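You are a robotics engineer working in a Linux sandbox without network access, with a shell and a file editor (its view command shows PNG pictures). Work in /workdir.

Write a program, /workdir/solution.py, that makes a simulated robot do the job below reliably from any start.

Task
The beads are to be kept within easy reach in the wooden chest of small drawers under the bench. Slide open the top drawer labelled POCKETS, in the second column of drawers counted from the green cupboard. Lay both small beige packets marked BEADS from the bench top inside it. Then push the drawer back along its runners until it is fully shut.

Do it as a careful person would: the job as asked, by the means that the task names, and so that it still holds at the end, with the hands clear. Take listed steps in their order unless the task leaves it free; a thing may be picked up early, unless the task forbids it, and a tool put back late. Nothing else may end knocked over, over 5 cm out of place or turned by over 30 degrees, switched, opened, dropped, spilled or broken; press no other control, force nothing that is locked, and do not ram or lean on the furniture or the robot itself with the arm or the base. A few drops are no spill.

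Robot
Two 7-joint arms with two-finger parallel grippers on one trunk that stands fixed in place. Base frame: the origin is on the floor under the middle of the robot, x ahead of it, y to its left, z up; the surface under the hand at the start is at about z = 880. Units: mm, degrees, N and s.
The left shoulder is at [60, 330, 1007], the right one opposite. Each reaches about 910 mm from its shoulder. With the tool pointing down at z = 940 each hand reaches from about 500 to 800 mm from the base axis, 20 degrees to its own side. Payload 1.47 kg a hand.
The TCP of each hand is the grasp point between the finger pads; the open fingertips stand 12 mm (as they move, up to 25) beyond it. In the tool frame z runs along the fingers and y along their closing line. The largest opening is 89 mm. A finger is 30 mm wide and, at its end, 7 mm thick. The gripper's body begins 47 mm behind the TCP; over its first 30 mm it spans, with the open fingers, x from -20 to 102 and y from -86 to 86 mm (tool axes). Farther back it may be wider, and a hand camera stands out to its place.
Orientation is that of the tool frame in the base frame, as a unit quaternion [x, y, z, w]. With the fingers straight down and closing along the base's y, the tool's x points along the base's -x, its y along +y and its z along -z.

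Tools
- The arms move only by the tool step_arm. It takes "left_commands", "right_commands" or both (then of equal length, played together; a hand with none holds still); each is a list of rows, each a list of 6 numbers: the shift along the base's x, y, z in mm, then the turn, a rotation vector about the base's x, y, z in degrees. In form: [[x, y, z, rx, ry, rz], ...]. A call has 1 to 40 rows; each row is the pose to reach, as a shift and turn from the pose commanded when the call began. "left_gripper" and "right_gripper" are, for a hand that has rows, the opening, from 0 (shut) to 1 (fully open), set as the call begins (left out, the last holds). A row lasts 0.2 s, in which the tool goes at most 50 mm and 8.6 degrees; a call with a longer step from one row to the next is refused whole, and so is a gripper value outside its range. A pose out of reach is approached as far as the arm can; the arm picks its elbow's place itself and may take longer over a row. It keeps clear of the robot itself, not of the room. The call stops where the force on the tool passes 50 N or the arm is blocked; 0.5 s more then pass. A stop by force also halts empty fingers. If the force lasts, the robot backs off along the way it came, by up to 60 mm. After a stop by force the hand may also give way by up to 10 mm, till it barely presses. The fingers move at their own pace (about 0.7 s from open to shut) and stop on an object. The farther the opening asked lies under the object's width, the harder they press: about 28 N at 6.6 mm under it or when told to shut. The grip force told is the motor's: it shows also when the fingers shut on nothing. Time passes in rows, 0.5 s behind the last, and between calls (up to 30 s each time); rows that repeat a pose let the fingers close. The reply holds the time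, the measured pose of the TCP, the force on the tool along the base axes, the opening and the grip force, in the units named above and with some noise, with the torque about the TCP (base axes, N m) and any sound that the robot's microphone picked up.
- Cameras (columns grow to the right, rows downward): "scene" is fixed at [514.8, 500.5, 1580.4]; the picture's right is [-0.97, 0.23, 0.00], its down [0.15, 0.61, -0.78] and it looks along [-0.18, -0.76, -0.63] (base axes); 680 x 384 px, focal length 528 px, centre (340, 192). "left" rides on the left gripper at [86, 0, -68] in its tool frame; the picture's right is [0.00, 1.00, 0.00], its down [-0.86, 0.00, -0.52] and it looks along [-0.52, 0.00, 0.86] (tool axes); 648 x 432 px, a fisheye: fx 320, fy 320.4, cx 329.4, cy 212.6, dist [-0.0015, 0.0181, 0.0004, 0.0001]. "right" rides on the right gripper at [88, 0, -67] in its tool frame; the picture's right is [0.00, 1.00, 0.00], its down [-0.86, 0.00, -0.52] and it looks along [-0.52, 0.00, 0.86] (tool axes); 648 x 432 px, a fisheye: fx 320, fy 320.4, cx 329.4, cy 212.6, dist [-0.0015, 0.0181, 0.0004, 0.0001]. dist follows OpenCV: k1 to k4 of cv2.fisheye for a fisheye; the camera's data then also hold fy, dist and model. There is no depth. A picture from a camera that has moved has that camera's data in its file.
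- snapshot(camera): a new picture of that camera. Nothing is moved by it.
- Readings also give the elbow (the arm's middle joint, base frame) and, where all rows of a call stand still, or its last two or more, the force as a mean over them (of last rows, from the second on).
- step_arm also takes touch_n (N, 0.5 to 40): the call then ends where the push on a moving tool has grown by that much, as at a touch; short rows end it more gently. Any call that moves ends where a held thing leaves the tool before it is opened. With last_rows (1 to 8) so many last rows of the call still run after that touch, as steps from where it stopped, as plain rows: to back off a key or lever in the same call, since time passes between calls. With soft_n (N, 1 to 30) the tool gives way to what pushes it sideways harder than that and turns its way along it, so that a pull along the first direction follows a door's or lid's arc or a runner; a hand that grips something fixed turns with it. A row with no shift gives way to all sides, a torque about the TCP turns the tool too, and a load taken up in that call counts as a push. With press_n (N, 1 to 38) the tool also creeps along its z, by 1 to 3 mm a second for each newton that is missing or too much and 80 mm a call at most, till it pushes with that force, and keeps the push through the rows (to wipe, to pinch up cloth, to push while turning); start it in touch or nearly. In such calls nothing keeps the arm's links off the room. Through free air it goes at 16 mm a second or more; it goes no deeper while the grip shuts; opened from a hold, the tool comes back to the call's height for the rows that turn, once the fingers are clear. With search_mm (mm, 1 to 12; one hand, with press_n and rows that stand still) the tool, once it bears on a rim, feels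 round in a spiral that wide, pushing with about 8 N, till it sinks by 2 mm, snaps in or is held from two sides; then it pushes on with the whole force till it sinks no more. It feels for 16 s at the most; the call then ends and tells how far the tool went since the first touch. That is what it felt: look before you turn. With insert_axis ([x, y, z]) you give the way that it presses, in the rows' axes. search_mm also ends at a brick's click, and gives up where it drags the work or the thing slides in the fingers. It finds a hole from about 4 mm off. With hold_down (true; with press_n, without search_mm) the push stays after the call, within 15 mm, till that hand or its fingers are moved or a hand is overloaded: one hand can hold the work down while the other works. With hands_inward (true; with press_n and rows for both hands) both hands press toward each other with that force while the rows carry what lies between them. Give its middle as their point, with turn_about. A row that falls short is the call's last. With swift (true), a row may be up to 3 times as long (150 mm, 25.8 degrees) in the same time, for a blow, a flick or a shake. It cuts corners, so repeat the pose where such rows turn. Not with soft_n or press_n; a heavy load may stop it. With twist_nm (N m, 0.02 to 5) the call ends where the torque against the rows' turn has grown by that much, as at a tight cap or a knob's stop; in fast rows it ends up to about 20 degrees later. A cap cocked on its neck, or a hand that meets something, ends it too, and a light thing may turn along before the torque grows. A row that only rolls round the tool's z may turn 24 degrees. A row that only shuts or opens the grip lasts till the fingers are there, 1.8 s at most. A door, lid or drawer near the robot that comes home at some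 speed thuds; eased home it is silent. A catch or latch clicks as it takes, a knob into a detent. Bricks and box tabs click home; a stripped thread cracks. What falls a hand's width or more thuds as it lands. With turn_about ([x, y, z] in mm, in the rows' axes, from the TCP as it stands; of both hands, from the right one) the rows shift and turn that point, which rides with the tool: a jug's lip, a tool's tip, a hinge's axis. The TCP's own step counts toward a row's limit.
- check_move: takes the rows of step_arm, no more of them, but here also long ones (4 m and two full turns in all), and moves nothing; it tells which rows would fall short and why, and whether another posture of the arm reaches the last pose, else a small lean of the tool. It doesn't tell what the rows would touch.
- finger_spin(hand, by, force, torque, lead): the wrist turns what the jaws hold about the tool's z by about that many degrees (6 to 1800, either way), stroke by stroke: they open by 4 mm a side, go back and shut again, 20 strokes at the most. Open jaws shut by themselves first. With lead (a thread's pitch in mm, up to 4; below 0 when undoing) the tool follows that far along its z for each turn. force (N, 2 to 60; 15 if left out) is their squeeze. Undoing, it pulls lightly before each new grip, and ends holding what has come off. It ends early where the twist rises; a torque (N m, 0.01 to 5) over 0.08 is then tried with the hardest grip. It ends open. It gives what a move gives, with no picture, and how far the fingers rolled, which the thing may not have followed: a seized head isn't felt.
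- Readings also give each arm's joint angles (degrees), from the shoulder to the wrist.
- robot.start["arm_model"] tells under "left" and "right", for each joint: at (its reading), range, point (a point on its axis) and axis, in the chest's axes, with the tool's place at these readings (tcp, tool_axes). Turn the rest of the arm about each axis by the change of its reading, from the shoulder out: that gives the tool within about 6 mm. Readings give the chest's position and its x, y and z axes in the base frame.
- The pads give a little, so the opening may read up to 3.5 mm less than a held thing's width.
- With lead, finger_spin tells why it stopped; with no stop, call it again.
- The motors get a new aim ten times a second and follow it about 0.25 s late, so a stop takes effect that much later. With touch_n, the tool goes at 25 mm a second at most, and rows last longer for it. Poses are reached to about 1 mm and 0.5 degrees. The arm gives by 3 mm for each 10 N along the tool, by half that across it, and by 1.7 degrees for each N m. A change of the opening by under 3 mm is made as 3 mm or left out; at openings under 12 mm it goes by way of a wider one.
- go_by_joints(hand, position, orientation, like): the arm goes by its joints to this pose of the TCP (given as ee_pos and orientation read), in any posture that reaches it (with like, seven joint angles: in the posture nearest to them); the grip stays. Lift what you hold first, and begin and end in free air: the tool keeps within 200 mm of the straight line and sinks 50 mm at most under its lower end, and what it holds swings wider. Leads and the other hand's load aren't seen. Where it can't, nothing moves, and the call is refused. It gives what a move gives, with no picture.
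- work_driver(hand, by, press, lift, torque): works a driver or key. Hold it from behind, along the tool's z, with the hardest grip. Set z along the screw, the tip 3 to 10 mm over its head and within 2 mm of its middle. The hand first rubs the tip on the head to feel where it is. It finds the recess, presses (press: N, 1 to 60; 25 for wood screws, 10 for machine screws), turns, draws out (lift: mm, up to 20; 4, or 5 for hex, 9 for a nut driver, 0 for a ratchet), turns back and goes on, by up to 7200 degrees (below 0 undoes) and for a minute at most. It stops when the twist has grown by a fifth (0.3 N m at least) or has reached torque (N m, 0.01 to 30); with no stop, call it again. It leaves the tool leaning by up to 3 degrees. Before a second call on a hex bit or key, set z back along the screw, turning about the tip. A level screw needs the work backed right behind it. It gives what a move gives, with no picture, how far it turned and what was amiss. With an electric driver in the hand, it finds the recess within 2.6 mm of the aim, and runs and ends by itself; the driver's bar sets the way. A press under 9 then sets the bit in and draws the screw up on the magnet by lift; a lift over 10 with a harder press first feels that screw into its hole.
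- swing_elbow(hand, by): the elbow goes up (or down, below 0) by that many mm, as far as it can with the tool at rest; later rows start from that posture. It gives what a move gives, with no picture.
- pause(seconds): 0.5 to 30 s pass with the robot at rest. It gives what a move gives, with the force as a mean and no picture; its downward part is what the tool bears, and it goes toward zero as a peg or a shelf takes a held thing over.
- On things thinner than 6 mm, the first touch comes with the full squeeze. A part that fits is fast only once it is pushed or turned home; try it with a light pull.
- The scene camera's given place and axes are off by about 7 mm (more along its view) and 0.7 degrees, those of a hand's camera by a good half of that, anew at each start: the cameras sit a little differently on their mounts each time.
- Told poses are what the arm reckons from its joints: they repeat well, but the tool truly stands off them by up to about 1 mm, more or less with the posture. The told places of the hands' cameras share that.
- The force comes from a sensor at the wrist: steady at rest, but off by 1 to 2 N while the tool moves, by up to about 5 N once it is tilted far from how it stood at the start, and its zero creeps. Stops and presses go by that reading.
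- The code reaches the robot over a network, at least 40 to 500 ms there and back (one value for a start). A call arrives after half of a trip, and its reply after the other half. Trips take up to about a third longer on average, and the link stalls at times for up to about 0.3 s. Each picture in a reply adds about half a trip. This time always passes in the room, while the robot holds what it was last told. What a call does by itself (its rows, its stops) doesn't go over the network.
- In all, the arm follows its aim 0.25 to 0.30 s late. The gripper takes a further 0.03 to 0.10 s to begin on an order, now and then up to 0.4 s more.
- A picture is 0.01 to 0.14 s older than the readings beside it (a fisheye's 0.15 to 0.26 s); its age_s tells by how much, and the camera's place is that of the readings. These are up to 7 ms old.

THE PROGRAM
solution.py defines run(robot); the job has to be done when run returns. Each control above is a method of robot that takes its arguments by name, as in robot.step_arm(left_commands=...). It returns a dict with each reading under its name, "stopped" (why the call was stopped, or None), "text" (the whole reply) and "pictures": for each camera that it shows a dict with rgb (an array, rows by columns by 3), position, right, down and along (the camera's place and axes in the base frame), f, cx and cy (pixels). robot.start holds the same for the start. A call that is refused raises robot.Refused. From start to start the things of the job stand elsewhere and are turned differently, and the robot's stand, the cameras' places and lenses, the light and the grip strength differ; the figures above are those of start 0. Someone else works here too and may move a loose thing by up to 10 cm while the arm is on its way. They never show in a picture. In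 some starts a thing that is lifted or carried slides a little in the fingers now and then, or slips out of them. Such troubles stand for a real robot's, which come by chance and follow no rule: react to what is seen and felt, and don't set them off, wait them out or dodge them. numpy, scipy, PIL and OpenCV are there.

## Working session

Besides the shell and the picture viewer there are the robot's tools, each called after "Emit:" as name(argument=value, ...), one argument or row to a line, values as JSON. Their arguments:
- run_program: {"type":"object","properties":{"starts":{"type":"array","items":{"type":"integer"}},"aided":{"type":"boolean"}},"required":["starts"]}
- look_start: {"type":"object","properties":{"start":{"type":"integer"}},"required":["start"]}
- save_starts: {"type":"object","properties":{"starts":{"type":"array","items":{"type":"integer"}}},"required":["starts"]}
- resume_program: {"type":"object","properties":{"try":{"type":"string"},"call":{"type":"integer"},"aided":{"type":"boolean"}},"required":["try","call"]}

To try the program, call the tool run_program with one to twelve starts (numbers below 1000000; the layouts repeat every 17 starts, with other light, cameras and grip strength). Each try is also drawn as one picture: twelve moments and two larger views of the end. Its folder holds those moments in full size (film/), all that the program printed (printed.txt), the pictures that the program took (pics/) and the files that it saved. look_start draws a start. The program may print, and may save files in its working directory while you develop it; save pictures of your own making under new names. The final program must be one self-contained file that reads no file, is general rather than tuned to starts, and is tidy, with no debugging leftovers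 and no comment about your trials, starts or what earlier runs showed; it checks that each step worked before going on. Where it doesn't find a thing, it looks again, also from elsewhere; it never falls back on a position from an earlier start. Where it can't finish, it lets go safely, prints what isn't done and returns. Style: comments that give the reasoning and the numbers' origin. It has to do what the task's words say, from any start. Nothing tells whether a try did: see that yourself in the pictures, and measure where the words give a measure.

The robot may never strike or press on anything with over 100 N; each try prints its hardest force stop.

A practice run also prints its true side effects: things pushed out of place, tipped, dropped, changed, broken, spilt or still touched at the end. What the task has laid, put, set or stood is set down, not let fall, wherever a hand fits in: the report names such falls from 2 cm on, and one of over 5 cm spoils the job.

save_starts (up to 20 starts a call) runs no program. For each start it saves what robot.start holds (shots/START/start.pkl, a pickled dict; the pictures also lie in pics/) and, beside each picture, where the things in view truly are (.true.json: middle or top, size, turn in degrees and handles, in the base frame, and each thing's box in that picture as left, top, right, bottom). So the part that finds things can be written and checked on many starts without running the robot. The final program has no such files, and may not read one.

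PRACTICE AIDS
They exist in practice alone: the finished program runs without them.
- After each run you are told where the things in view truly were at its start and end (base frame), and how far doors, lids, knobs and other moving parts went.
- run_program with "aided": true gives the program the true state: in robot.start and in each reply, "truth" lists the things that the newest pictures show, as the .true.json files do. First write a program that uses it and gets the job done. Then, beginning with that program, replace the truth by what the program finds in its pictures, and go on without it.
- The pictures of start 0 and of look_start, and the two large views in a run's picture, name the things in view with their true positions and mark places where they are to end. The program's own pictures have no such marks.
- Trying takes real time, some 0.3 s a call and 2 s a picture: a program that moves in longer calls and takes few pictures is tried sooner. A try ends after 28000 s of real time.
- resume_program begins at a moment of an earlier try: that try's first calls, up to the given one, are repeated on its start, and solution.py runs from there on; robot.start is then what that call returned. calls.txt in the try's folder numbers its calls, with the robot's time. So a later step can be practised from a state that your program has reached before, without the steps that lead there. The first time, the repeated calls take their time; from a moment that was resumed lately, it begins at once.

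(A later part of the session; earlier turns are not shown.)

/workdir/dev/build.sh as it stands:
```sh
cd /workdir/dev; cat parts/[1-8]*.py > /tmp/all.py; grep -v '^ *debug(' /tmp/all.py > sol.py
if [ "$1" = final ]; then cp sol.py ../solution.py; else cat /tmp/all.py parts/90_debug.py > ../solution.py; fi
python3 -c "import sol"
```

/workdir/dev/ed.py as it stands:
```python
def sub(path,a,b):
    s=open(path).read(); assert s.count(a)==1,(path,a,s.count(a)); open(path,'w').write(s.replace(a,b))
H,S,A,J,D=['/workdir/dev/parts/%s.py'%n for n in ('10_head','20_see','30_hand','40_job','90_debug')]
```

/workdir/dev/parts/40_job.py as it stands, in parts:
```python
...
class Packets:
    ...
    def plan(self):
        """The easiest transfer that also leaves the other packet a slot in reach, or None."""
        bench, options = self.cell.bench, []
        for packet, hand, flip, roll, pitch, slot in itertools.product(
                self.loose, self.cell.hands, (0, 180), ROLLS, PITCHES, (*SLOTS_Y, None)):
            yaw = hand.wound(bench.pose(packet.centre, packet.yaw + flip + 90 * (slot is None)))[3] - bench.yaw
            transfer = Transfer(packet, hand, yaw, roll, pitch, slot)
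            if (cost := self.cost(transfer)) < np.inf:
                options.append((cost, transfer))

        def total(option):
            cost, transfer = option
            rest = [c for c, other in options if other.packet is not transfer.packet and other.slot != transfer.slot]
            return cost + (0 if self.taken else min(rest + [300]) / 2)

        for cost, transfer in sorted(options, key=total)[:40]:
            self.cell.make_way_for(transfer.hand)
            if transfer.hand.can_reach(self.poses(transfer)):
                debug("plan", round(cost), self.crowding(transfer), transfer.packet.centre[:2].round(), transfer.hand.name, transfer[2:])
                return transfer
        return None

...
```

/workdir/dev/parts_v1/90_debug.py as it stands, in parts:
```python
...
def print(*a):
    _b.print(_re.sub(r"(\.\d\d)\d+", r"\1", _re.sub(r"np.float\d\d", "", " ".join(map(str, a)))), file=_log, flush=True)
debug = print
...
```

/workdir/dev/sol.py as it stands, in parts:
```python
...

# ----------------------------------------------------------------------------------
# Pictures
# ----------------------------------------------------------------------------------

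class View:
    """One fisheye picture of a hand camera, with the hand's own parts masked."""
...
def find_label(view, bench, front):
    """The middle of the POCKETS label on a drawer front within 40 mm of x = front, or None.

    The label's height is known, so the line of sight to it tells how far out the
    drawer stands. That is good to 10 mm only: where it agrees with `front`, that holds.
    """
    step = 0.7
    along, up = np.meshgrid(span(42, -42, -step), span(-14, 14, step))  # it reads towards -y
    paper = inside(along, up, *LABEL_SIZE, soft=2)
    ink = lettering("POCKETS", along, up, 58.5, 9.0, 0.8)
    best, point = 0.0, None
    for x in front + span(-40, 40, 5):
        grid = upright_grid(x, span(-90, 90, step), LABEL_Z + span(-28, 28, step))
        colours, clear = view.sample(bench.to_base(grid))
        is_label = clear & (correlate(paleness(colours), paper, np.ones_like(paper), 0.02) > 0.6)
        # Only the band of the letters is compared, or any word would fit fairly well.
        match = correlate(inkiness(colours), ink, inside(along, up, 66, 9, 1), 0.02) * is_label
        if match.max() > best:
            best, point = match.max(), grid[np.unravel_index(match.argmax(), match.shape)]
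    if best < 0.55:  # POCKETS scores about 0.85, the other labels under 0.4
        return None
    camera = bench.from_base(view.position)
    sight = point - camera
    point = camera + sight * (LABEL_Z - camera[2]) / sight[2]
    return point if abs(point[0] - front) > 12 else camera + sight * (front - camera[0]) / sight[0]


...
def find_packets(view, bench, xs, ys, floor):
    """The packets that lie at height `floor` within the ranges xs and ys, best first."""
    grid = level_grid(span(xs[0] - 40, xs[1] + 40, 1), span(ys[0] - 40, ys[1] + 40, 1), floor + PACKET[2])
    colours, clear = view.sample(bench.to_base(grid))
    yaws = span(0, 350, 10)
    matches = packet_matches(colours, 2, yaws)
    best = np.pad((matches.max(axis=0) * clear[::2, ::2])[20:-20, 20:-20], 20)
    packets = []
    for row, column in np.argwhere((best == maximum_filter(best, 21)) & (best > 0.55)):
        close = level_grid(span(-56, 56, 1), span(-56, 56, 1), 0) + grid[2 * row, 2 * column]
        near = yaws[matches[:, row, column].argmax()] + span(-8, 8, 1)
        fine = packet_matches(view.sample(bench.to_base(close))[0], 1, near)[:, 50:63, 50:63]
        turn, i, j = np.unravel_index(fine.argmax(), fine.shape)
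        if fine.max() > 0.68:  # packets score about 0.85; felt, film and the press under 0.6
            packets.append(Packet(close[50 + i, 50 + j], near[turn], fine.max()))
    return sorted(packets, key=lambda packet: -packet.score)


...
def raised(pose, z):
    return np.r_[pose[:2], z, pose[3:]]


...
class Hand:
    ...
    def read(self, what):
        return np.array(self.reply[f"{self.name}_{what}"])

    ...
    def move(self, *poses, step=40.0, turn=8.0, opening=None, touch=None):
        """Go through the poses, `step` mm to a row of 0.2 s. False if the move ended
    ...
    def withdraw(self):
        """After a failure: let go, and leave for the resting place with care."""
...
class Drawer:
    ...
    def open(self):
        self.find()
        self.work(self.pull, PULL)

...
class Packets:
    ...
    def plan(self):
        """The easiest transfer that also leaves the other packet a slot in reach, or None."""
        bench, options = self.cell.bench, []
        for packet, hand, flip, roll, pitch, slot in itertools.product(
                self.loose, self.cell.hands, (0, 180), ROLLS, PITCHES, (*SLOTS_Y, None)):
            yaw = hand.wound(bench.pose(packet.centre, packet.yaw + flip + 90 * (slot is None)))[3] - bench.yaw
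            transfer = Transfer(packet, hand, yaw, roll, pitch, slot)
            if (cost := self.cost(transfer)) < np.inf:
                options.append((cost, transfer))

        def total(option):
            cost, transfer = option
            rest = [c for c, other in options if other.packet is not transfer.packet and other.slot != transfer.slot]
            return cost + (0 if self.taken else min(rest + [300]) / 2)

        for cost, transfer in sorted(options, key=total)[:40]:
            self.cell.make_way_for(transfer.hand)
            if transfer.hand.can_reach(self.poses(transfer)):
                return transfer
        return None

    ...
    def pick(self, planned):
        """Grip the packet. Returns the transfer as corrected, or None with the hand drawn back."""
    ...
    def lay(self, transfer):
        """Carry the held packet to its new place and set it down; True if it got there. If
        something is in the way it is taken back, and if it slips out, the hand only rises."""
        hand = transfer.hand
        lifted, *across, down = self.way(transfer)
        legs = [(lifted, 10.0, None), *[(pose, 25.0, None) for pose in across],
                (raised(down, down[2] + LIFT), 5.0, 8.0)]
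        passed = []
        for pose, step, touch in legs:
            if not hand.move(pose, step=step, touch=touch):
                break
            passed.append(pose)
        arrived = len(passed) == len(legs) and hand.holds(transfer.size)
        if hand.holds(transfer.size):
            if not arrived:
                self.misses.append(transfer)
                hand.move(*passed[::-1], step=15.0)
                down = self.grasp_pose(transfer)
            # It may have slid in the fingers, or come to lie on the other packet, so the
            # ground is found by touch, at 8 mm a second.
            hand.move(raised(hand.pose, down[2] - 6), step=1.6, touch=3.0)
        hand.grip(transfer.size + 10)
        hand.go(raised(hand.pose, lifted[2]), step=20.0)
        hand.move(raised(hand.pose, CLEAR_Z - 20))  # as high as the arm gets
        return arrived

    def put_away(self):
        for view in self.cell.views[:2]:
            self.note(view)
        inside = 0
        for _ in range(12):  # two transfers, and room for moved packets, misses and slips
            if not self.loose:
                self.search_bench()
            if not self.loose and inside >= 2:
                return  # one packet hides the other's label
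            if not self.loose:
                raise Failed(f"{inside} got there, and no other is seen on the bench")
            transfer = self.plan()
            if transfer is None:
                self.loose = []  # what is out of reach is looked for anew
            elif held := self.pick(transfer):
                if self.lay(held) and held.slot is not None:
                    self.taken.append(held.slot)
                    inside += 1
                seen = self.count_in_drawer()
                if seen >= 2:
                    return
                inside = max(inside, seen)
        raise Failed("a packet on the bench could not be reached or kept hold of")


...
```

```bash
cd /workdir/dev && cp -r parts parts_v2 && python3 - <<'EOF'
from ed import *
s=open(J).read()
s='''# ----------------------------------------------------------------------------------
# The workplace
# ----------------------------------------------------------------------------------

'''+s
open(J,'w').write(s)
sub(J,'''        for cost, transfer in sorted(options, key=total)[:40]:''','''        for _, transfer in sorted(options, key=total)[:40]:''')
sub(J,'debug("plan", round(cost)','debug("plan", round(_)')
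sub(J,'''            hand.move(raised(hand.pose, down[2] - 6), step=1.6, touch=3.0)
        hand.grip''','''            hand.move(raised(hand.pose, down[2] - 6), step=1.6, touch=3.0)
        else:
            print("A packet slipped out of the fingers; it is looked for anew.")
        hand.grip''')
sub(J,'''                self.loose = []  # what is out of reach is looked for anew
            elif held := self.pick(transfer):
                if self.lay(held) and held.slot is not None:
''','''                self.loose = []  # what is out of reach is looked for anew
                continue
            try:
                held = self.pick(transfer)
            except Failed:  # the arm was stopped on its way, so another way is planned
                self.misses.append(transfer)
                transfer.hand.withdraw()
                continue
            if held:
                if self.lay(held) and held.slot is not None:
''')
sub(S,'# POCKETS scores about 0.85, the other labels under 0.4','# between a sharp match (0.85) and another word\'s chance likeness (0.4)')
sub(S,'# packets score about 0.85; felt, film and the press under 0.6','# between a sharp match (0.85) and a plain pale patch (0.6)')
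EOF
sh build.sh final && awk 'length>120' sol.py; wc sol.py; python3 - <<'EOF'
import ast,re
src=open('/workdir/dev/sol.py').read()
t=ast.parse(src)
names=set()
for n in ast.walk(t):
    if isinstance(n,(ast.FunctionDef,ast.ClassDef)): names.add(n.name)
for n in t.body:
    if isinstance(n,ast.Assign):
        for x in ast.walk(n.targets[0]):
            if isinstance(x,ast.Name): names.add(x.id)
    if isinstance(n,(ast.Import,ast.ImportFrom)):
        for a in n.names: names.add(a.name)
for n in sorted(names):
    if len(re.findall(r'\b'+n+r'\b',src))<2: print('unused',n)
# unused locals
for f in ast.walk(t):
    if isinstance(f,ast.FunctionDef):
        st={x.id for x in ast.walk(f) if isinstance(x,ast.Name) and isinstance(x.ctx,ast.Store)}|{a.arg for a in f.args.args}
        ld={x.id for x in ast.walk(f) if isinstance(x,ast.Name) and isinstance(x.ctx,ast.Load)}
        if st-ld-{'_'}: print(f.name,st-ld-{'_'})
print([l for l in src.split('\n') if re.search(r'debug|trial|\btry\b|\btries\b|\brun\b|\bstarts?\b',l) and '#' in l or 'debug' in l])
EOF
grep -n -B3 -A1 '^# ---' sol.py | head -70
```

```text
 1109  6719 53605 sol.py
unused numpy
unused run
['        # The first and the last joint are upright at the start; these are their senses.', "            # A row's turn is counted from the call's start: keep it under half a turn."]
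93-        return Frame(self.to_base([x, y, 0.0]), self.yaw)
94-
95-
96:# ----------------------------------------------------------------------------------
97-# Pictures
98:# ----------------------------------------------------------------------------------
99-
--
221-    return map_coordinates(ink, [y - 0.5 + h * (0.5 - up / height), x - 0.5 + w * (0.5 + along / length)], order=1)
222-
223-
224:# ----------------------------------------------------------------------------------
225-# Finding the bench, the drawer and the packets
226:# ----------------------------------------------------------------------------------
227-
--
377-    return sorted(packets, key=lambda packet: -packet.score)
378-
379-
380:# ----------------------------------------------------------------------------------
381-# Arms
382:# ----------------------------------------------------------------------------------
383-
--
576-            print(f"Not done: clearing the {self.name} hand ({reason}).")
577-
578-
579:# ----------------------------------------------------------------------------------
580-# The workplace
581:# ----------------------------------------------------------------------------------
582-
--
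617-        return column is not None
618-
619-
620:# ----------------------------------------------------------------------------------
621-# The drawer
622:# ----------------------------------------------------------------------------------
623-
--
803-        self.work(self.push, 0.0)
804-
805-
806:# ----------------------------------------------------------------------------------
807-# The packets
808:# ----------------------------------------------------------------------------------
809-
```

```bash
cd /workdir && cmp solution.py dev/sol.py && md5sum solution.py && grep -n "open(\|import os\|FAULT\|debug" solution.py; tail -5 solution.py
```

```text
e2091f7ea8c3cf46b38371298b05dc89  solution.py
797:    def open(self):
        laid = False
        print("Not done: laying the BEADS packets in the drawer.")
    # A drawer that was moved is shut in any case.
    if drawer.pulled > SHUT and attempt("shutting the drawer", drawer.shut) and laid:
        print("Done: both packets lie in the POCKETS drawer, and it was felt to be shut.")
```

Emit:
run_program(
  starts=[102,103,104,105,106,107,108,109,110],
)

```text
start 102: the program ran to its end; ended at 221 s after 101 calls; force stops 0; side effects: none; picture: runs/019_start102/film.png
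truly, at the start (base frame, mm): pockets drawer middle [724.0, -415.0, 732.0], slid to 0.0 (shut 0.0, open 328.0); sealed beads packet middle [571.0, -325.0, 889.0], turned -169.0 degrees; sealed beads packet middle [513.0, -420.0, 889.0], turned -121.0 degrees; stiff felt sleeve middle [325.0, -651.0, 882.0], turned -135.0 degrees; heat press power key middle [615.0, -516.0, 967.0], slid to -0.0 (shut 0.0, open 3.0); heat press heat dial middle [686.0, -587.0, 975.0], turned to 60.0 degrees (shut 0.0, open 120.0); stiff felt sleeve middle [170.0, -806.0, 882.0], turned -135.0 degrees; wax drawer middle [540.0, -599.0, 732.0], slid to 0.0 (shut 0.0, open 328.0)
truly, at the end (base frame, mm): pockets drawer middle [724.0, -415.0, 732.0], slid to 0.0 (shut 0.0, open 328.0); stiff felt sleeve middle [325.0, -651.0, 882.0], turned -135.0 degrees; stiff felt sleeve middle [170.0, -806.0, 882.0], turned -135.0 degrees; heat press power key middle [615.0, -516.0, 967.0], slid to -0.0 (shut 0.0, open 3.0); wax drawer middle [540.0, -599.0, 732.0], slid to 0.0 (shut 0.0, open 328.0)
truly, parts that move: pockets drawer slides from 0 (shut) to 328 (open) mm: 0 at the start, 0 to 268.3 on the way, 0 at the end; heat press power key slides from 0 (shut) to 3 (open) mm: -0 at the start, -0 to -0 on the way, -0 at the end; heat press heat dial turns from 0 (shut) to 120 (open) degrees: 60 at the start, 60 to 60 on the way, 60 at the end; wax drawer slides from 0 (shut) to 328 (open) mm: 0 at the start, 0 to 0 on the way, 0 at the end; collars drawer slides from 0 (shut) to 328 (open) mm: 0 at the start, 0 to 0 on the way, 0 at the end; hooks drawer slides from 0 (shut) to 328 (open) mm: 0 at the start, 0 to 0 on the way, 0 at the end; chalk drawer slides from 0 (shut) to 328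 (open) mm: 0 at the start, 0 to 0 on the way, 0 at the end; polish drawer slides from 0 (shut) to 328 (open) mm: 0 at the start, 0 to 0 on the way, 0 at the end
Done: both packets lie in the POCKETS drawer, and it was felt to be shut.

start 103: the program ran to its end; ended at 229 s after 107 calls; force stops 0; side effects: none; picture: runs/019_start103/film.png
truly, at the start (base frame, mm): pockets drawer middle [755.0, 219.0, 732.0], slid to 0.0 (shut 0.0, open 328.0); sealed beads packet middle [661.0, 236.0, 889.0], turned -131.0 degrees; sealed beads packet middle [596.0, -79.0, 889.0], turned 73.0 degrees; heat press power key middle [750.0, 70.0, 967.0], slid to -0.0 (shut 0.0, open 3.0); stiff felt sleeve middle [640.0, -230.0, 882.0], turned -90.0 degrees; heat press heat dial middle [850.0, 70.0, 975.0], turned to 60.0 degrees (shut 0.0, open 120.0); transfer film middle [640.0, 590.0, 880.0], turned -90.0 degrees
truly, at the end (base frame, mm): pockets drawer middle [755.0, 219.0, 732.0], slid to 0.0 (shut 0.0, open 328.0); sealed beads packet middle [709.0, 272.0, 708.0], turned -90.0 degrees; sealed beads packet middle [708.0, 170.0, 708.0], turned 90.0 degrees; transfer film middle [640.0, 690.0, 880.0], turned -90.0 degrees; transfer film middle [640.0, 590.0, 880.0], turned -90.0 degrees
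truly, parts that move: pockets drawer slides from 0 (shut) to 328 (open) mm: 0 at the start, 0 to 271.1 on the way, 0 at the end; heat press power key slides from 0 (shut) to 3 (open) mm: -0 at the start, -0 to -0 on the way, -0 at the end; heat press heat dial turns from 0 (shut) to 120 (open) degrees: 60 at the start, 60 to 60 on the way, 60 at the end; wax drawer slides from 0 (shut) to 328 (open) mm: 0 at the start, 0 to 0 on the way, 0 at the end; collars drawer slides from 0 (shut) to 328 (open) mm: 0 at the start, 0 to 0 on the way, 0 at the end; hooks drawer slides from 0 (shut) to 328 (open) mm: 0 at the start, 0 to 0 on the way, 0 at the end; polish drawer slides from 0 (shut) to 328 (open) mm: 0 at the start, 0 to 0 on the way, 0 at the end; chalk drawer slides from 0 (shut) to 328 (open) mm: 0 at the start, 0 to 0 on the way, 0 at the end
Done: both packets lie in the POCKETS drawer, and it was felt to be shut.

start 104: the program ran to its end; ended at 235 s after 106 calls; force stops 0; side effects: none; picture: runs/019_start104/film.png
truly, at the start (base frame, mm): pockets drawer middle [755.0, 169.0, 732.0], slid to 0.0 (shut 0.0, open 328.0); sealed beads packet middle [584.0, 237.0, 889.0], turned 31.0 degrees; sealed beads packet middle [648.0, 83.0, 889.0], turned -14.0 degrees; heat press power key middle [750.0, 20.0, 967.0], slid to -0.0 (shut 0.0, open 3.0); transfer film middle [640.0, 540.0, 880.0], turned -90.0 degrees
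truly, at the end (base frame, mm): pockets drawer middle [755.0, 169.0, 732.0], slid to 0.0 (shut 0.0, open 328.0); sealed beads packet middle [709.0, 118.0, 708.0], turned -90.0 degrees; sealed beads packet middle [709.0, 218.0, 708.0], turned 90.0 degrees; snap fastener middle [620.0, 770.0, 883.0], turned 180.0 degrees; transfer film middle [640.0, 640.0, 880.0], turned -90.0 degrees; transfer film middle [640.0, 540.0, 880.0], turned -90.0 degrees
truly, parts that move: pockets drawer slides from 0 (shut) to 328 (open) mm: 0 at the start, 0 to 271.3 on the way, 0 at the end; heat press power key slides from 0 (shut) to 3 (open) mm: -0 at the start, -0 to -0 on the way, -0 at the end; heat press heat dial turns from 0 (shut) to 120 (open) degrees: 60 at the start, 60 to 60 on the way, 60 at the end; collars drawer slides from 0 (shut) to 328 (open) mm: 0 at the start, 0 to 0 on the way, 0 at the end; wax drawer slides from 0 (shut) to 328 (open) mm: 0 at the start, 0 to 0 on the way, 0 at the end; hooks drawer slides from 0 (shut) to 328 (open) mm: 0 at the start, 0 to 0 on the way, 0 at the end; chalk drawer slides from 0 (shut) to 328 (open) mm: 0 at the start, 0 to 0 on the way, 0 at the end; polish drawer slides from 0 (shut) to 328 (open) mm: 0 at the start, 0 to 0 on the way, 0 at the end
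Done: both packets lie in the POCKETS drawer, and it was felt to be shut.

start 105: the program ran to its end; ended at 212 s after 98 calls; force stops 0; side effects: none; picture: runs/019_start105/film.png
truly, at the start (base frame, mm): pockets drawer middle [755.0, 169.0, 732.0], slid to 0.0 (shut 0.0, open 328.0); sealed beads packet middle [593.0, 74.0, 889.0], turned 88.0 degrees; sealed beads packet middle [733.0, -112.0, 889.0], turned 166.0 degrees; stiff felt sleeve middle [640.0, -280.0, 882.0], turned -90.0 degrees; heat press power key middle [750.0, 20.0, 967.0], slid to -0.0 (shut 0.0, open 3.0)
truly, at the end (base frame, mm): pockets drawer middle [755.0, 169.0, 732.0], slid to 0.0 (shut 0.0, open 328.0); sealed beads packet middle [708.0, 123.0, 708.0], turned 89.0 degrees; sealed beads packet middle [707.0, 224.0, 708.0], turned -91.0 degrees; transfer film middle [640.0, 640.0, 880.0], turned -90.0 degrees; transfer film middle [640.0, 540.0, 880.0], turned -90.0 degrees
truly, parts that move: pockets drawer slides from 0 (shut) to 328 (open) mm: 0 at the start, 0 to 269.2 on the way, 0 at the end; heat press power key slides from 0 (shut) to 3 (open) mm: -0 at the start, -0 to -0 on the way, -0 at the end; heat press heat dial turns from 0 (shut) to 120 (open) degrees: 60 at the start, 60 to 60 on the way, 60 at the end; collars drawer slides from 0 (shut) to 328 (open) mm: 0 at the start, 0 to 0 on the way, 0 at the end; hooks drawer slides from 0 (shut) to 328 (open) mm: 0 at the start, 0 to 0 on the way, 0 at the end; wax drawer slides from 0 (shut) to 328 (open) mm: 0 at the start, 0 to 0 on the way, 0 at the end; chalk drawer slides from 0 (shut) to 328 (open) mm: 0 at the start, 0 to 0 on the way, 0 at the end; polish drawer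 slides from 0 (shut) to 328 (open) mm: 0 at the start, 0 to 0 on the way, 0 at the end
Done: both packets lie in the POCKETS drawer, and it was felt to be shut.

start 106: the program ran to its end; ended at 236 s after 118 calls; force stops 0; side effects: none; picture: runs/019_start106/film.png
truly, at the start (base frame, mm): pockets drawer middle [705.0, 169.0, 732.0], slid to 0.0 (shut 0.0, open 328.0); sealed beads packet middle [576.0, 115.0, 889.0], turned -77.0 degrees; sealed beads packet middle [596.0, -67.0, 889.0], turned 26.0 degrees; heat press power key middle [700.0, 20.0, 967.0], slid to -0.0 (shut 0.0, open 3.0)
truly, at the end (base frame, mm): pockets drawer middle [705.0, 169.0, 732.0], slid to 0.0 (shut 0.0, open 328.0); sealed beads packet middle [658.0, 118.0, 708.0], turned 90.0 degrees; sealed beads packet middle [657.0, 218.0, 708.0], turned 90.0 degrees; transfer film middle [590.0, 640.0, 880.0], turned -90.0 degrees; transfer film middle [590.0, 540.0, 880.0], turned -90.0 degrees; dusty loafer middle [590.0, -830.0, 922.0], turned 180.0 degrees; stiff felt sleeve middle [590.0, -500.0, 882.0], turned -90.0 degrees
truly, parts that move: pockets drawer slides from 0 (shut) to 328 (open) mm: 0 at the start, 0 to 268.3 on the way, 0 at the end; heat press power key slides from 0 (shut) to 3 (open) mm: -0 at the start, -0 to -0 on the way, -0 at the end; heat press heat dial turns from 0 (shut) to 120 (open) degrees: 60 at the start, 60 to 60 on the way, 60 at the end; collars drawer slides from 0 (shut) to 328 (open) mm: 0 at the start, 0 to 0 on the way, 0 at the end; wax drawer slides from 0 (shut) to 328 (open) mm: 0 at the start, 0 to 0 on the way, 0 at the end; hooks drawer slides from 0 (shut) to 328 (open) mm: 0 at the start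, 0 to 0 on the way, 0 at the end; polish drawer slides from 0 (shut) to 328 (open) mm: 0 at the start, 0 to 0 on the way, 0 at the end; chalk drawer slides from 0 (shut) to 328 (open) mm: 0 at the start, 0 to 0 on the way, 0 at the end
A packet slipped out of the fingers; it is looked for anew.
Done: both packets lie in the POCKETS drawer, and it was felt to be shut.

start 107: the program ran to its end; ended at 212 s after 97 calls; force stops 0; side effects: none; picture: runs/019_start107/film.png
truly, at the start (base frame, mm): pockets drawer middle [755.0, 169.0, 732.0], slid to 0.0 (shut 0.0, open 328.0); sealed beads packet middle [644.0, 228.0, 889.0], turned 10.0 degrees; sealed beads packet middle [657.0, -106.0, 889.0], turned -164.0 degrees; stiff felt sleeve middle [640.0, -280.0, 882.0], turned -90.0 degrees; heat press power key middle [750.0, 20.0, 967.0], slid to -0.0 (shut 0.0, open 3.0); transfer film middle [640.0, 540.0, 880.0], turned -90.0 degrees
truly, at the end (base frame, mm): pockets drawer middle [755.0, 169.0, 732.0], slid to 0.0 (shut 0.0, open 328.0); sealed beads packet middle [707.0, 223.0, 708.0], turned 90.0 degrees; sealed beads packet middle [701.0, 122.0, 708.0], turned -85.0 degrees; transfer film middle [640.0, 640.0, 880.0], turned -90.0 degrees; transfer film middle [640.0, 540.0, 880.0], turned -90.0 degrees
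truly, parts that move: pockets drawer slides from 0 (shut) to 328 (open) mm: 0 at the start, 0 to 269.2 on the way, 0 at the end; heat press power key slides from 0 (shut) to 3 (open) mm: -0 at the start, -0 to -0 on the way, -0 at the end; heat press heat dial turns from 0 (shut) to 120 (open) degrees: 60 at the start, 60 to 60 on the way, 60 at the end; collars drawer slides from 0 (shut) to 328 (open) mm: 0 at the start, 0 to 0 on the way, 0 at the end; wax drawer slides from 0 (shut) to 328 (open) mm: 0 at the start, 0 to 0 on the way, 0 at the end; hooks drawer slides from 0 (shut) to 328 (open) mm: 0 at the start, 0 to 0 on the way, 0 at the end; chalk drawer slides from 0 (shut) to 328 (open) mm: 0 at the start, 0 to 0 on the way, 0 at the end; polish drawer slides from 0 (shut) to 328 (open) mm: 0 at the start, 0 to 0 on the way, 0 at the end
A packet slipped out of the fingers; it is looked for anew.
Done: both packets lie in the POCKETS drawer, and it was felt to be shut.

start 108: the program ran to its end; ended at 222 s after 98 calls; force stops 0; side effects: none; picture: runs/019_start108/film.png
truly, at the start (base frame, mm): pockets drawer middle [805.0, 169.0, 732.0], slid to 0.0 (shut 0.0, open 328.0); sealed beads packet middle [624.0, 28.0, 889.0], turned -165.0 degrees; sealed beads packet middle [615.0, -137.0, 889.0], turned 88.0 degrees; stiff felt sleeve middle [690.0, -280.0, 882.0], turned -90.0 degrees
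truly, at the end (base frame, mm): pockets drawer middle [805.0, 169.0, 732.0], slid to 0.0 (shut 0.0, open 328.0); sealed beads packet middle [758.0, 219.0, 708.0], turned 90.0 degrees; sealed beads packet middle [758.0, 120.0, 708.0], turned 90.0 degrees
truly, parts that move: pockets drawer slides from 0 (shut) to 328 (open) mm: 0 at the start, 0 to 268.1 on the way, 0 at the end; heat press power key slides from 0 (shut) to 3 (open) mm: -0 at the start, -0 to -0 on the way, -0 at the end; heat press heat dial turns from 0 (shut) to 120 (open) degrees: 60 at the start, 60 to 60 on the way, 60 at the end; collars drawer slides from 0 (shut) to 328 (open) mm: 0 at the start, 0 to 0 on the way, 0 at the end; hooks drawer slides from 0 (shut) to 328 (open) mm: 0 at the start, 0 to 0 on the way, 0 at the end; wax drawer slides from 0 (shut) to 328 (open) mm: 0 at the start, 0 to 0 on the way, 0 at the end; polish drawer slides from 0 (shut) to 328 (open) mm: 0 at the start, 0 to 0 on the way, 0 at the end; chalk drawer slides from 0 (shut) to 328 (open) mm: 0 at the start, 0 to 0 on the way, 0 at the end
Done: both packets lie in the POCKETS drawer, and it was felt to be shut.

start 109: the program ran to its end; ended at 219 s after 95 calls; force stops 0; side effects: none; picture: runs/019_start109/film.png
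truly, at the start (base frame, mm): pockets drawer middle [705.0, 169.0, 732.0], slid to 0.0 (shut 0.0, open 328.0); sealed beads packet middle [539.0, 147.0, 889.0], turned -53.0 degrees; sealed beads packet middle [533.0, 12.0, 889.0], turned 84.0 degrees; heat press power key middle [700.0, 20.0, 967.0], slid to -0.0 (shut 0.0, open 3.0); stiff felt sleeve middle [590.0, -280.0, 882.0], turned -90.0 degrees; heat press heat dial middle [800.0, 20.0, 975.0], turned to 60.0 degrees (shut 0.0, open 120.0); transfer film middle [590.0, 540.0, 880.0], turned -90.0 degrees
truly, at the end (base frame, mm): pockets drawer middle [705.0, 169.0, 732.0], slid to 0.0 (shut 0.0, open 328.0); sealed beads packet middle [658.0, 119.0, 708.0], turned 90.0 degrees; sealed beads packet middle [658.0, 220.0, 708.0], turned -90.0 degrees; snap fastener middle [570.0, 770.0, 883.0], turned 180.0 degrees; transfer film middle [590.0, 640.0, 880.0], turned -90.0 degrees; transfer film middle [590.0, 540.0, 880.0], turned -90.0 degrees; dusty loafer middle [590.0, -830.0, 922.0], turned 180.0 degrees; stiff felt sleeve middle [590.0, -500.0, 882.0], turned -90.0 degrees; snap fastener middle [610.0, 770.0, 883.0], turned 180.0 degrees
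truly, parts that move: pockets drawer slides from 0 (shut) to 328 (open) mm: 0 at the start, 0 to 268.5 on the way, 0 at the end; heat press power key slides from 0 (shut) to 3 (open) mm: -0 at the start, -0 to -0 on the way, -0 at the end; heat press heat dial turns from 0 (shut) to 120 (open) degrees: 60 at the start, 60 to 60 on the way, 60 at the end; collars drawer slides from 0 (shut) to 328 (open) mm: 0 at the start, 0 to 0 on the way, 0 at the end; hooks drawer slides from 0 (shut) to 328 (open) mm: 0 at the start, 0 to 0 on the way, 0 at the end; wax drawer slides from 0 (shut) to 328 (open) mm: 0 at the start, 0 to 0 on the way, 0 at the end; chalk drawer slides from 0 (shut) to 328 (open) mm: 0 at the start, 0 to 0 on the way, 0 at the end; polish drawer slides from 0 (shut) to 328 (open) mm: 0 at the start, 0 to 0 on the way, 0 at the end
Done: both packets lie in the POCKETS drawer, and it was felt to be shut.

start 110: the program ran to its end; ended at 229 s after 104 calls; force stops 0; side effects: none; picture: runs/019_start110/film.png
truly, at the start (base frame, mm): pockets drawer middle [755.0, 169.0, 732.0], slid to 0.0 (shut 0.0, open 328.0); sealed beads packet middle [579.0, -111.0, 889.0], turned -88.0 degrees; sealed beads packet middle [676.0, -119.0, 889.0], turned -164.0 degrees; stiff felt sleeve middle [640.0, -280.0, 882.0], turned -90.0 degrees; heat press power key middle [750.0, 20.0, 967.0], slid to -0.0 (shut 0.0, open 3.0)
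truly, at the end (base frame, mm): pockets drawer middle [755.0, 169.0, 732.0], slid to 0.0 (shut 0.0, open 328.0); sealed beads packet middle [708.0, 120.0, 708.0], turned 90.0 degrees; sealed beads packet middle [707.0, 221.0, 708.0], turned 90.0 degrees; snap fastener middle [620.0, 770.0, 883.0], turned 180.0 degrees; transfer film middle [640.0, 640.0, 880.0], turned -90.0 degrees; transfer film middle [640.0, 540.0, 880.0], turned -90.0 degrees
truly, parts that move: pockets drawer slides from 0 (shut) to 328 (open) mm: 0 at the start, 0 to 268.1 on the way, 0 at the end; heat press power key slides from 0 (shut) to 3 (open) mm: -0 at the start, -0 to -0 on the way, -0 at the end; heat press heat dial turns from 0 (shut) to 120 (open) degrees: 60 at the start, 60 to 60 on the way, 60 at the end; collars drawer slides from 0 (shut) to 328 (open) mm: 0 at the start, 0 to 0 on the way, 0 at the end; hooks drawer slides from 0 (shut) to 328 (open) mm: 0 at the start, 0 to 0 on the way, 0 at the end; wax drawer slides from 0 (shut) to 328 (open) mm: 0 at the start, 0 to 0 on the way, 0 at the end; chalk drawer slides from 0 (shut) to 328 (open) mm: 0 at the start, 0 to 0 on the way, 0 at the end; polish drawer slides from 0 (shut) to 328 (open) mm: 0 at the start, 0 to 0 on the way, 0 at the end
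Done: both packets lie in the POCKETS drawer, and it was felt to be shut.
```

```bash
cd /workdir/runs && cat 019_start107/printed.txt; sed -n '25,97p' 019_start107/calls.txt | tr '\n' ';'; ls 019_start107/pics 019_start107/film
```

```text
A packet slipped out of the fingers; it is looked for anew.
Done: both packets lie in the POCKETS drawer, and it was felt to be shut.
25 58.7 s step_arm;26 61.2 s go_by_joints;27 65.6 s check_move;28 69.8 s step_arm;29 70.9 s pause;30 71.0 s snapshot;31 72.8 s step_arm;32 73.8 s pause;33 73.9 s snapshot;34 75.5 s step_arm;35 78.3 s step_arm;36 80.3 s step_arm;37 81.8 s step_arm;38 83.3 s step_arm;39 86.2 s step_arm;40 87.8 s step_arm;41 91.9 s step_arm;42 93.4 s step_arm;43 95.0 s step_arm;44 96.1 s step_arm;45 96.2 s check_move;46 99.8 s step_arm;47 100.9 s pause;48 101.0 s snapshot;49 101.9 s check_move;50 107.1 s step_arm;51 108.9 s go_by_joints;52 108.9 s check_move;53 112.7 s step_arm;54 113.8 s pause;55 113.8 s snapshot;56 115.6 s step_arm;57 116.7 s pause;58 116.8 s snapshot;59 118.3 s step_arm;60 121.2 s step_arm;61 122.6 s step_arm;62 124.1 s step_arm;63 125.5 s step_arm;64 128.5 s step_arm;65 130.3 s step_arm;66 138.3 s step_arm;67 143.0 s step_arm;68 144.5 s step_arm;69 147.3 s step_arm;70 148.3 s step_arm;71 148.4 s check_move;72 151.7 s step_arm;73 152.8 s pause;74 152.8 s snapshot;75 153.8 s check_move;76 158.1 s step_arm;77 160.3 s go_by_joints;78 165.2 s step_arm;79 166.8 s step_arm;80 170.6 s step_arm;81 171.7 s pause;82 171.8 s snapshot;83 173.8 s step_arm;84 176.1 s step_arm;85 177.7 s step_arm;86 182.6 s step_arm;87 188.8 s step_arm;88 189.9 s step_arm;89 191.4 s step_arm;90 192.5 s step_arm;91 197.4 s step_arm;92 200.1 s step_arm;93 202.1 s step_arm;94 203.7 s go_by_joints;95 203.8 s check_move;96 209.0 s step_arm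;97 211.7 s go_by_joints;019_start107/film:
00_0s.png
01_16s.png
02_36s.png
03_50s.png
04_71s.png
05_83s.png
06_107s.png
07_121s.png
08_147s.png
09_167s.png
10_200s.png
11_212s.png

019_start107/pics:
000_left.json
000_left.png
000_right.json
000_right.png
000_scene.json
000_scene.png
016_right.json
016_right.png
040_right.json
040_right.png
043_right.json
043_right.png
062_right.json
062_right.png
071_left.json
071_left.png
074_left.json
074_left.png
094_left.json
094_left.png
104_right.json
104_right.png
```

View /workdir/runs/019_start107/film.png

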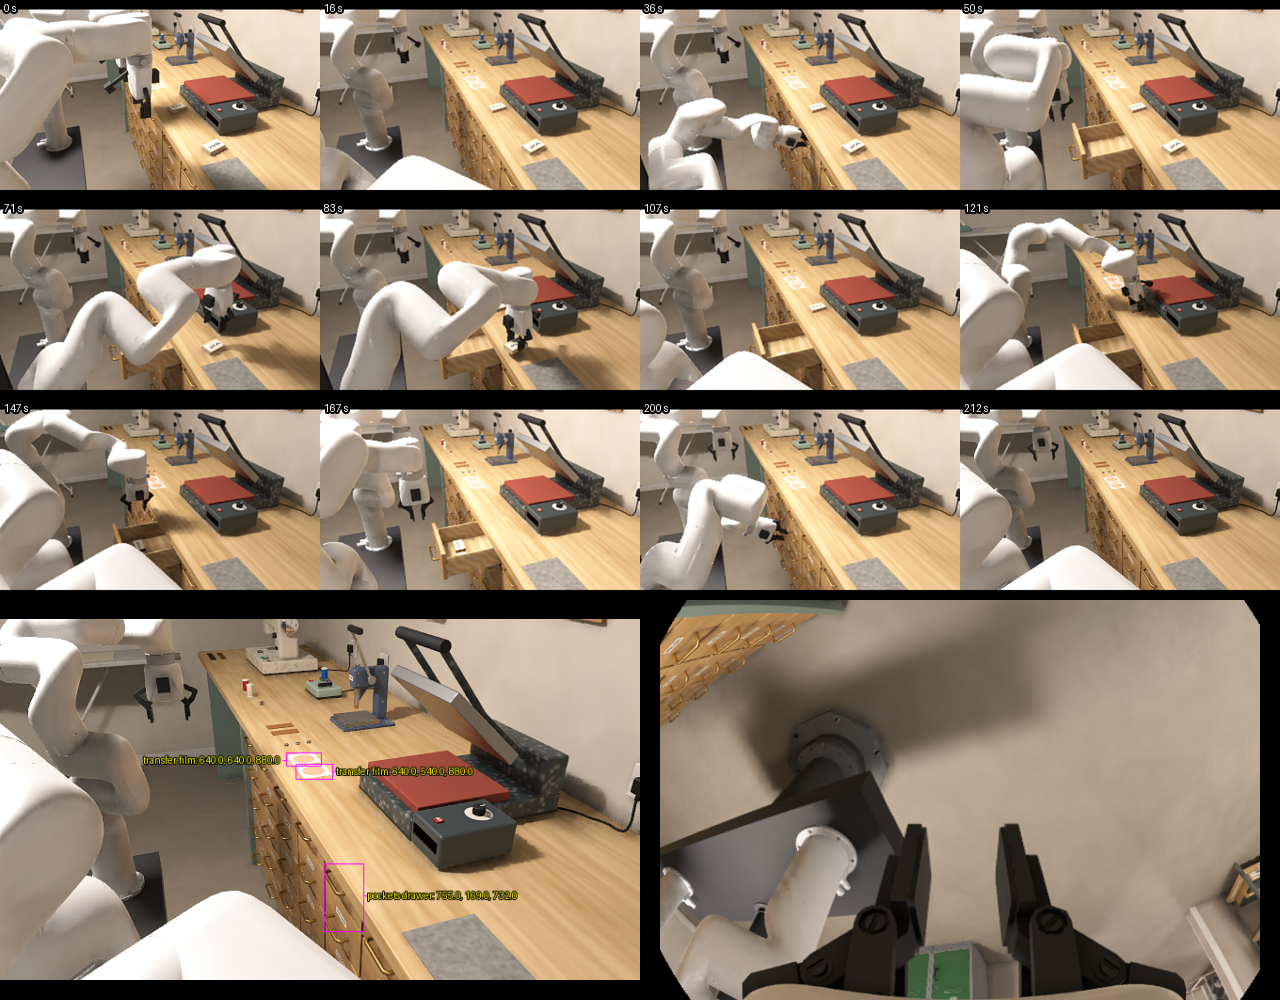

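```bash
cd /workdir/dev && cp sol.py final_019.py && sh build.sh
```

```text
(no output)
```

Emit:
run_program(
  starts=[106,107],
)

```text
start 106: the program ran to its end; ended at 237 s after 117 calls; force stops 0; side effects: none; picture: runs/020_start106/film.png
truly, at the start (base frame, mm): pockets drawer middle [705.0, 169.0, 732.0], slid to 0.0 (shut 0.0, open 328.0); sealed beads packet middle [576.0, 115.0, 889.0], turned -77.0 degrees; sealed beads packet middle [596.0, -67.0, 889.0], turned 26.0 degrees; heat press power key middle [700.0, 20.0, 967.0], slid to -0.0 (shut 0.0, open 3.0)
truly, at the end (base frame, mm): pockets drawer middle [705.0, 169.0, 732.0], slid to 0.0 (shut 0.0, open 328.0); sealed beads packet middle [658.0, 119.0, 708.0], turned 91.0 degrees; sealed beads packet middle [657.0, 218.0, 708.0], turned 90.0 degrees; transfer film middle [590.0, 640.0, 880.0], turned -90.0 degrees; transfer film middle [590.0, 540.0, 880.0], turned -90.0 degrees; dusty loafer middle [590.0, -830.0, 922.0], turned 180.0 degrees; stiff felt sleeve middle [590.0, -500.0, 882.0], turned -90.0 degrees
truly, parts that move: pockets drawer slides from 0 (shut) to 328 (open) mm: 0 at the start, 0 to 268.7 on the way, 0 at the end; heat press power key slides from 0 (shut) to 3 (open) mm: -0 at the start, -0 to -0 on the way, -0 at the end; heat press heat dial turns from 0 (shut) to 120 (open) degrees: 60 at the start, 60 to 60 on the way, 60 at the end; collars drawer slides from 0 (shut) to 328 (open) mm: 0 at the start, 0 to 0 on the way, 0 at the end; wax drawer slides from 0 (shut) to 328 (open) mm: 0 at the start, 0 to 0 on the way, 0 at the end; hooks drawer slides from 0 (shut) to 328 (open) mm: 0 at the start, 0 to 0 on the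 way, 0 at the end; polish drawer slides from 0 (shut) to 328 (open) mm: 0 at the start, 0 to 0 on the way, 0 at the end; chalk drawer slides from 0 (shut) to 328 (open) mm: 0 at the start, 0 to 0 on the way, 0 at the end

start 107: the program ran to its end; ended at 216 s after 98 calls; force stops 0; side effects: none; picture: runs/020_start107/film.png
truly, at the start (base frame, mm): pockets drawer middle [755.0, 169.0, 732.0], slid to 0.0 (shut 0.0, open 328.0); sealed beads packet middle [644.0, 228.0, 889.0], turned 10.0 degrees; sealed beads packet middle [657.0, -106.0, 889.0], turned -164.0 degrees; stiff felt sleeve middle [640.0, -280.0, 882.0], turned -90.0 degrees; heat press power key middle [750.0, 20.0, 967.0], slid to -0.0 (shut 0.0, open 3.0); transfer film middle [640.0, 540.0, 880.0], turned -90.0 degrees
truly, at the end (base frame, mm): pockets drawer middle [755.0, 169.0, 732.0], slid to 0.0 (shut 0.0, open 328.0); sealed beads packet middle [707.0, 223.0, 708.0], turned 90.0 degrees; sealed beads packet middle [707.0, 121.0, 708.0], turned -90.0 degrees; transfer film middle [640.0, 640.0, 880.0], turned -90.0 degrees; transfer film middle [640.0, 540.0, 880.0], turned -90.0 degrees
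truly, parts that move: pockets drawer slides from 0 (shut) to 328 (open) mm: 0 at the start, 0 to 268.4 on the way, 0 at the end; heat press power key slides from 0 (shut) to 3 (open) mm: -0 at the start, -0 to -0 on the way, -0 at the end; heat press heat dial turns from 0 (shut) to 120 (open) degrees: 60 at the start, 60 to 60 on the way, 60 at the end; collars drawer slides from 0 (shut) to 328 (open) mm: 0 at the start, 0 to 0 on the way, 0 at the end; hooks drawer slides from 0 (shut) to 328 (open) mm: 0 at the start, 0 to 0 on the way, 0 at the end; wax drawer slides from 0 (shut) to 328 (open) mm: 0 at the start, 0 to 0 on the way, 0 at the end; chalk drawer slides from 0 (shut) to 328 (open) mm: 0 at the start, 0 to 0 on the way, 0 at the end; polish drawer slides from 0 (shut) to 328 (open) mm: 0 at the start, 0 to 0 on the way, 0 at the end
```

```bash
cd /workdir/runs && for s in 106 107; do echo == $s; grep -B7 -A6 "slipped" 020_start$s/log.txt | cut -c1-260; done; cd ../dev; sh build.sh final
```

```text
== 106
  [54] 114s l [571.8, 126.0, 948.3] q[-1, 12, 20, 108, 8, 54, -62] F[0.1, -0.2, 0.4] w65.6/0
  [56] snap left
packets [([64.0, -54.0], 283, (0.85))]
  [57] 116s l [572.5, 125.2, 939.6] q[-1, 13, 20, 108, 7, 53, -62] F[0.1, 0.1, 0.3] w65.6/0
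  [58] 119s l [573.8, 118.2, 908.7] q[0, 16, 20, 110, 6, 48, -61] F[0.2, 0.0, 0.2] w65.6/0
  [59] 121s l [573.9, 118.3, 909.0] q[0, 16, 20, 110, 6, 48, -61] F[0.2, 0.3, 0.6] w49.3/14
  [60] 122s l [574.0, 118.5, 940.7] q[0, 14, 20, 108, 7, 53, -61] F[0.1, 0.1, 0.0] w44.0/0 stopped in row 4 (left hand): the held thing left the tool
A packet slipped out of the fingers; it is looked for anew.
  [61] 124s l [573.9, 118.5, 940.7] q[0, 14, 20, 108, 7, 53, -61] F[0.2, -0.1, -0.1] w60.0/0
  [62] 124s l [573.9, 118.5, 940.7] q[0, 14, 20, 108, 7, 53, -61] F[0.2, 0.1, -0.1] w60.0/0
  [63] 126s l [573.8, 118.9, 1000.1] q[0, 11, 21, 101, 7, 62, -60] F[0.2, 0.0, -0.3] w60.0/0
  [65] 129s l [363.8, 167.4, 1050.0] q[-6, -54, 32, 147, 20, 58, 14] F[0.3, 0.1, 0.0] w88.8/0
  [67] snap left
in drawer [([-120.6, 51.0], 89, (0.87))]
== 107
```

```bash
cd /workdir && sed -n '/^plan/,/in drawer/p' runs/020_start107/log.txt | cut -c1-200 | head -24; cat > solution.py <<'EOF'
def run(robot):
    print(robot.start["text"])
    robot.snapshot(camera="right")
EOF
```

```text
plan 0 0 [  90. -278.] right ((16.00), 0, 0, -50.0)
  [28] 67s r [651.3, -106.1, 1005.5] q[-3, 39, 41, 63, -25, 86, 17] F[0.3, -0.2, 0.3] w66.5/0
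  [30] snap right
packets [([97.0, -276.0], 195, (0.84))]
  [31] 70s r [657.8, -104.2, 945.9] q[-4, 41, 39, 70, -25, 77, 18] F[-0.1, -0.1, 0.2] w66.5/0
  [33] snap right
packets [([96.0, -277.0], 196, (0.8))]
  [34] 73s r [656.8, -104.5, 937.7] q[-4, 41, 39, 71, -26, 76, 18] F[0.1, 0.0, 0.0] w66.5/0
  [35] 76s r [656.7, -105.7, 905.5] q[-5, 42, 38, 75, -26, 72, 18] F[-0.1, 0.1, -0.1] w66.5/0
  [36] 78s r [656.8, -104.8, 905.7] q[-5, 42, 38, 75, -26, 71, 18] F[-0.2, 0.0, 0.0] w49.1/17
  [37] 79s r [656.6, -104.6, 937.0] q[-4, 41, 38, 72, -25, 76, 17] F[0.0, 0.0, -0.6] w49.1/17
  [38] 81s r [580.7, -105.7, 937.2] q[-14, 26, 45, 96, -20, 66, 20] F[-0.3, -0.1, -0.5] w49.1/16
  [39] 84s r [560.2, 102.1, 936.9] q[11, 45, 51, 73, -42, 74, -28] F[-0.3, 0.1, -0.7] w49.1/16
  [40] 85s r [439.8, 121.4, 936.6] q[7, 38, 59, 88, -33, 74, -20] F[0.6, 0.0, -0.9] w49.1/17
  [41] 93s r [439.7, 122.1, 756.7] q[12, 52, 47, 96, -45, 54, -13] F[0.1, 0.3, -0.4] w49.1/16
  [42] 98s r [438.9, 121.4, 729.0] q[14, 54, 45, 95, -47, 52, -12] F[-0.5, -0.2, 0.9] w49.1/16 stopped in row 20 (right hand): TOUCH
  [43] 99s r [438.9, 121.4, 729.0] q[14, 54, 45, 95, -47, 52, -12] F[0.1, 0.2, 0.2] w59.7/0
  [44] 102s r [439.1, 121.5, 937.2] q[8, 37, 57, 88, -32, 73, -21] F[-0.3, -0.1, -0.4] w59.7/0
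  [45] 103s r [439.0, 121.8, 999.5] q[9, 35, 58, 80, -29, 81, -23] F[-0.2, 0.4, -0.5] w59.7/0
  [47] 107s r [414.9, 171.5, 1049.7] q[28, 22, 42, 86, -40, 71, 78] F[-0.7, 0.9, -0.1] w88.7/0
  [49] snap right
in drawer [([-118.0, -47.0], 270, (0.83))]
plan 12 0 [78. 51.] left ((8.99), 0, 12, 50.0)
  [54] 120s l [614.5, 219.1, 1005.2] q[-25, 12, 42, 102, -15, 59, 30] F[-0.5, 0.3, 0.2] w66.0/0
```

Emit:
resume_program(
  try="019_start107",
  call=41,
)

```text
start 107: the program ran to its end; ended at 92 s after 1 calls; force stops 0; side effects: packet was dropped, not set down; sealed beads packet was let fall 12 cm into its place; picture: runs/021_start107/film.png
truly, at the start (base frame, mm): pockets drawer middle [755.0, 169.0, 732.0], slid to 0.0 (shut 0.0, open 328.0); sealed beads packet middle [644.0, 228.0, 889.0], turned 10.0 degrees; sealed beads packet middle [657.0, -106.0, 889.0], turned -164.0 degrees; stiff felt sleeve middle [640.0, -280.0, 882.0], turned -90.0 degrees; heat press power key middle [750.0, 20.0, 967.0], slid to -0.0 (shut 0.0, open 3.0); transfer film middle [640.0, 540.0, 880.0], turned -90.0 degrees
truly, at the end (base frame, mm): pockets drawer middle [486.0, 169.0, 732.0], slid to 269.2 (shut 0.0, open 328.0); sealed beads packet middle [644.0, 228.0, 889.0], turned 10.0 degrees; pockets drawer inside top [546.0, 169.0, 699.0], turned -90.0 degrees; sealed beads packet middle [432.0, 122.0, 708.0], turned -85.0 degrees; heat press power key middle [750.0, 20.0, 967.0], slid to -0.0 (shut 0.0, open 3.0); wax drawer middle [755.0, -92.0, 732.0], slid to 0.0 (shut 0.0, open 328.0); collars drawer middle [755.0, 169.0, 581.0], slid to 0.0 (shut 0.0, open 328.0); snap fastener middle [620.0, 770.0, 883.0], turned -180.0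 degrees; transfer film middle [640.0, 640.0, 880.0], turned -90.0 degrees; heat press heat dial middle [850.0, 20.0, 975.0], turned to 60.0 degrees (shut 0.0, open 120.0); transfer film middle [640.0, 540.0, 880.0], turned -90.0 degrees
truly, parts that move: pockets drawer slides from 0 (shut) to 328 (open) mm: 0 at the start, 0 to 269.2 on the way, 269.2 at the end; heat press power key slides from 0 (shut) to 3 (open) mm: -0 at the start, -0 to -0 on the way, -0 at the end; heat press heat dial turns from 0 (shut) to 120 (open) degrees: 60 at the start, 60 to 60 on the way, 60 at the end; collars drawer slides from 0 (shut) to 328 (open) mm: 0 at the start, 0 to 0 on the way, 0 at the end; wax drawer slides from 0 (shut) to 328 (open) mm: 0 at the start, 0 to 0 on the way, 0 at the end; hooks drawer slides from 0 (shut) to 328 (open) mm: 0 at the start, 0 to 0 on the way, 0 at the end; chalk drawer slides from 0 (shut) to 328 (open) mm: 0 at the start, 0 to 0 on the way, 0 at the end; polish drawer slides from 0 (shut) to 328 (open) mm: 0 at the start, 0 to 0 on the way, 0 at the end
clock: 91.9
left_ee_pos: [250.2, 659.2, 1060.1]
left_orientation: [0.966, -0.259, 0.001, 0.001]
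left_force: [-0.1, 0.5, -0.1]
left_torque: [-0.07, -0.01, 0.0]
left_width: 28.1
left_grasp_force: 0.0
left_joint angles: [-48.7, -19.5, -9.5, 121.0, -3.1, 78.4, -87.1]
left_elbow: [21.0, 299.0, 1300.0]
right_ee_pos: [438.1, 121.7, 849.0]
right_orientation: [0.707, 0.708, -0.001, 0.001]
right_force: [-0.2, 0.2, 0.0]
right_torque: [-0.03, -0.02, 0.01]
right_width: 42.3
right_grasp_force: 0.1
right_joint angles: [8.2, 43.8, 54.5, 94.0, -39.2, 63.3, -16.5]
right_elbow: [277.0, -255.8, 1197.0]
right joints allow a turn about the tool's z of: [210.0, -170.0]
chest position: [0.0, -0.1, 1006.9]
chest axes: [[1.0, 0.0, 0.0], [0.0, 1.0, 0.0], [0.0, 0.0, 1.0]]
heard: thud
stopped in row 19 (right hand): the held thing left the tool; the commanded pose is now the measured one
```

```bash
cd /workdir/dev; sh build.sh final; md5sum ../solution.py; ls ../runs | tail -2
```

```text
e2091f7ea8c3cf46b38371298b05dc89  ../solution.py
020_start107
021_start107
```

```bash
cd /workdir && cat > solution.py <<'EOF'
import numpy as np
def run(robot):
    def mv(d, n, rz=0, **k):
        r = robot.step_arm(right_commands=[[*(np.array(d) * (i + 1) / n).tolist(), 0, 0, rz * (i + 1) / n] for i in range(n)], **k)
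        print(r["right_ee_pos"], r["right_width"], r["right_grasp_force"], r["right_force"], r["stopped"])
    mv([-6, 0, 0], 4, 5, right_gripper=66 / 89)
    robot.pause(seconds=0.5); robot.snapshot(camera="right")
    mv([0, 0, -124], 30, touch_n=5)
    mv([0, 0, 0], 3, right_gripper=44 / 89)
    mv([0, 0, 15], 3)
    mv([6, 0, 0], 3, -5)
    mv([0, 0, -21], 13, touch_n=3)
    mv([0, 0, 0], 3, right_gripper=60 / 89)
    mv([0, 0, 220], 11)
EOF
```

```text
(no output)
```

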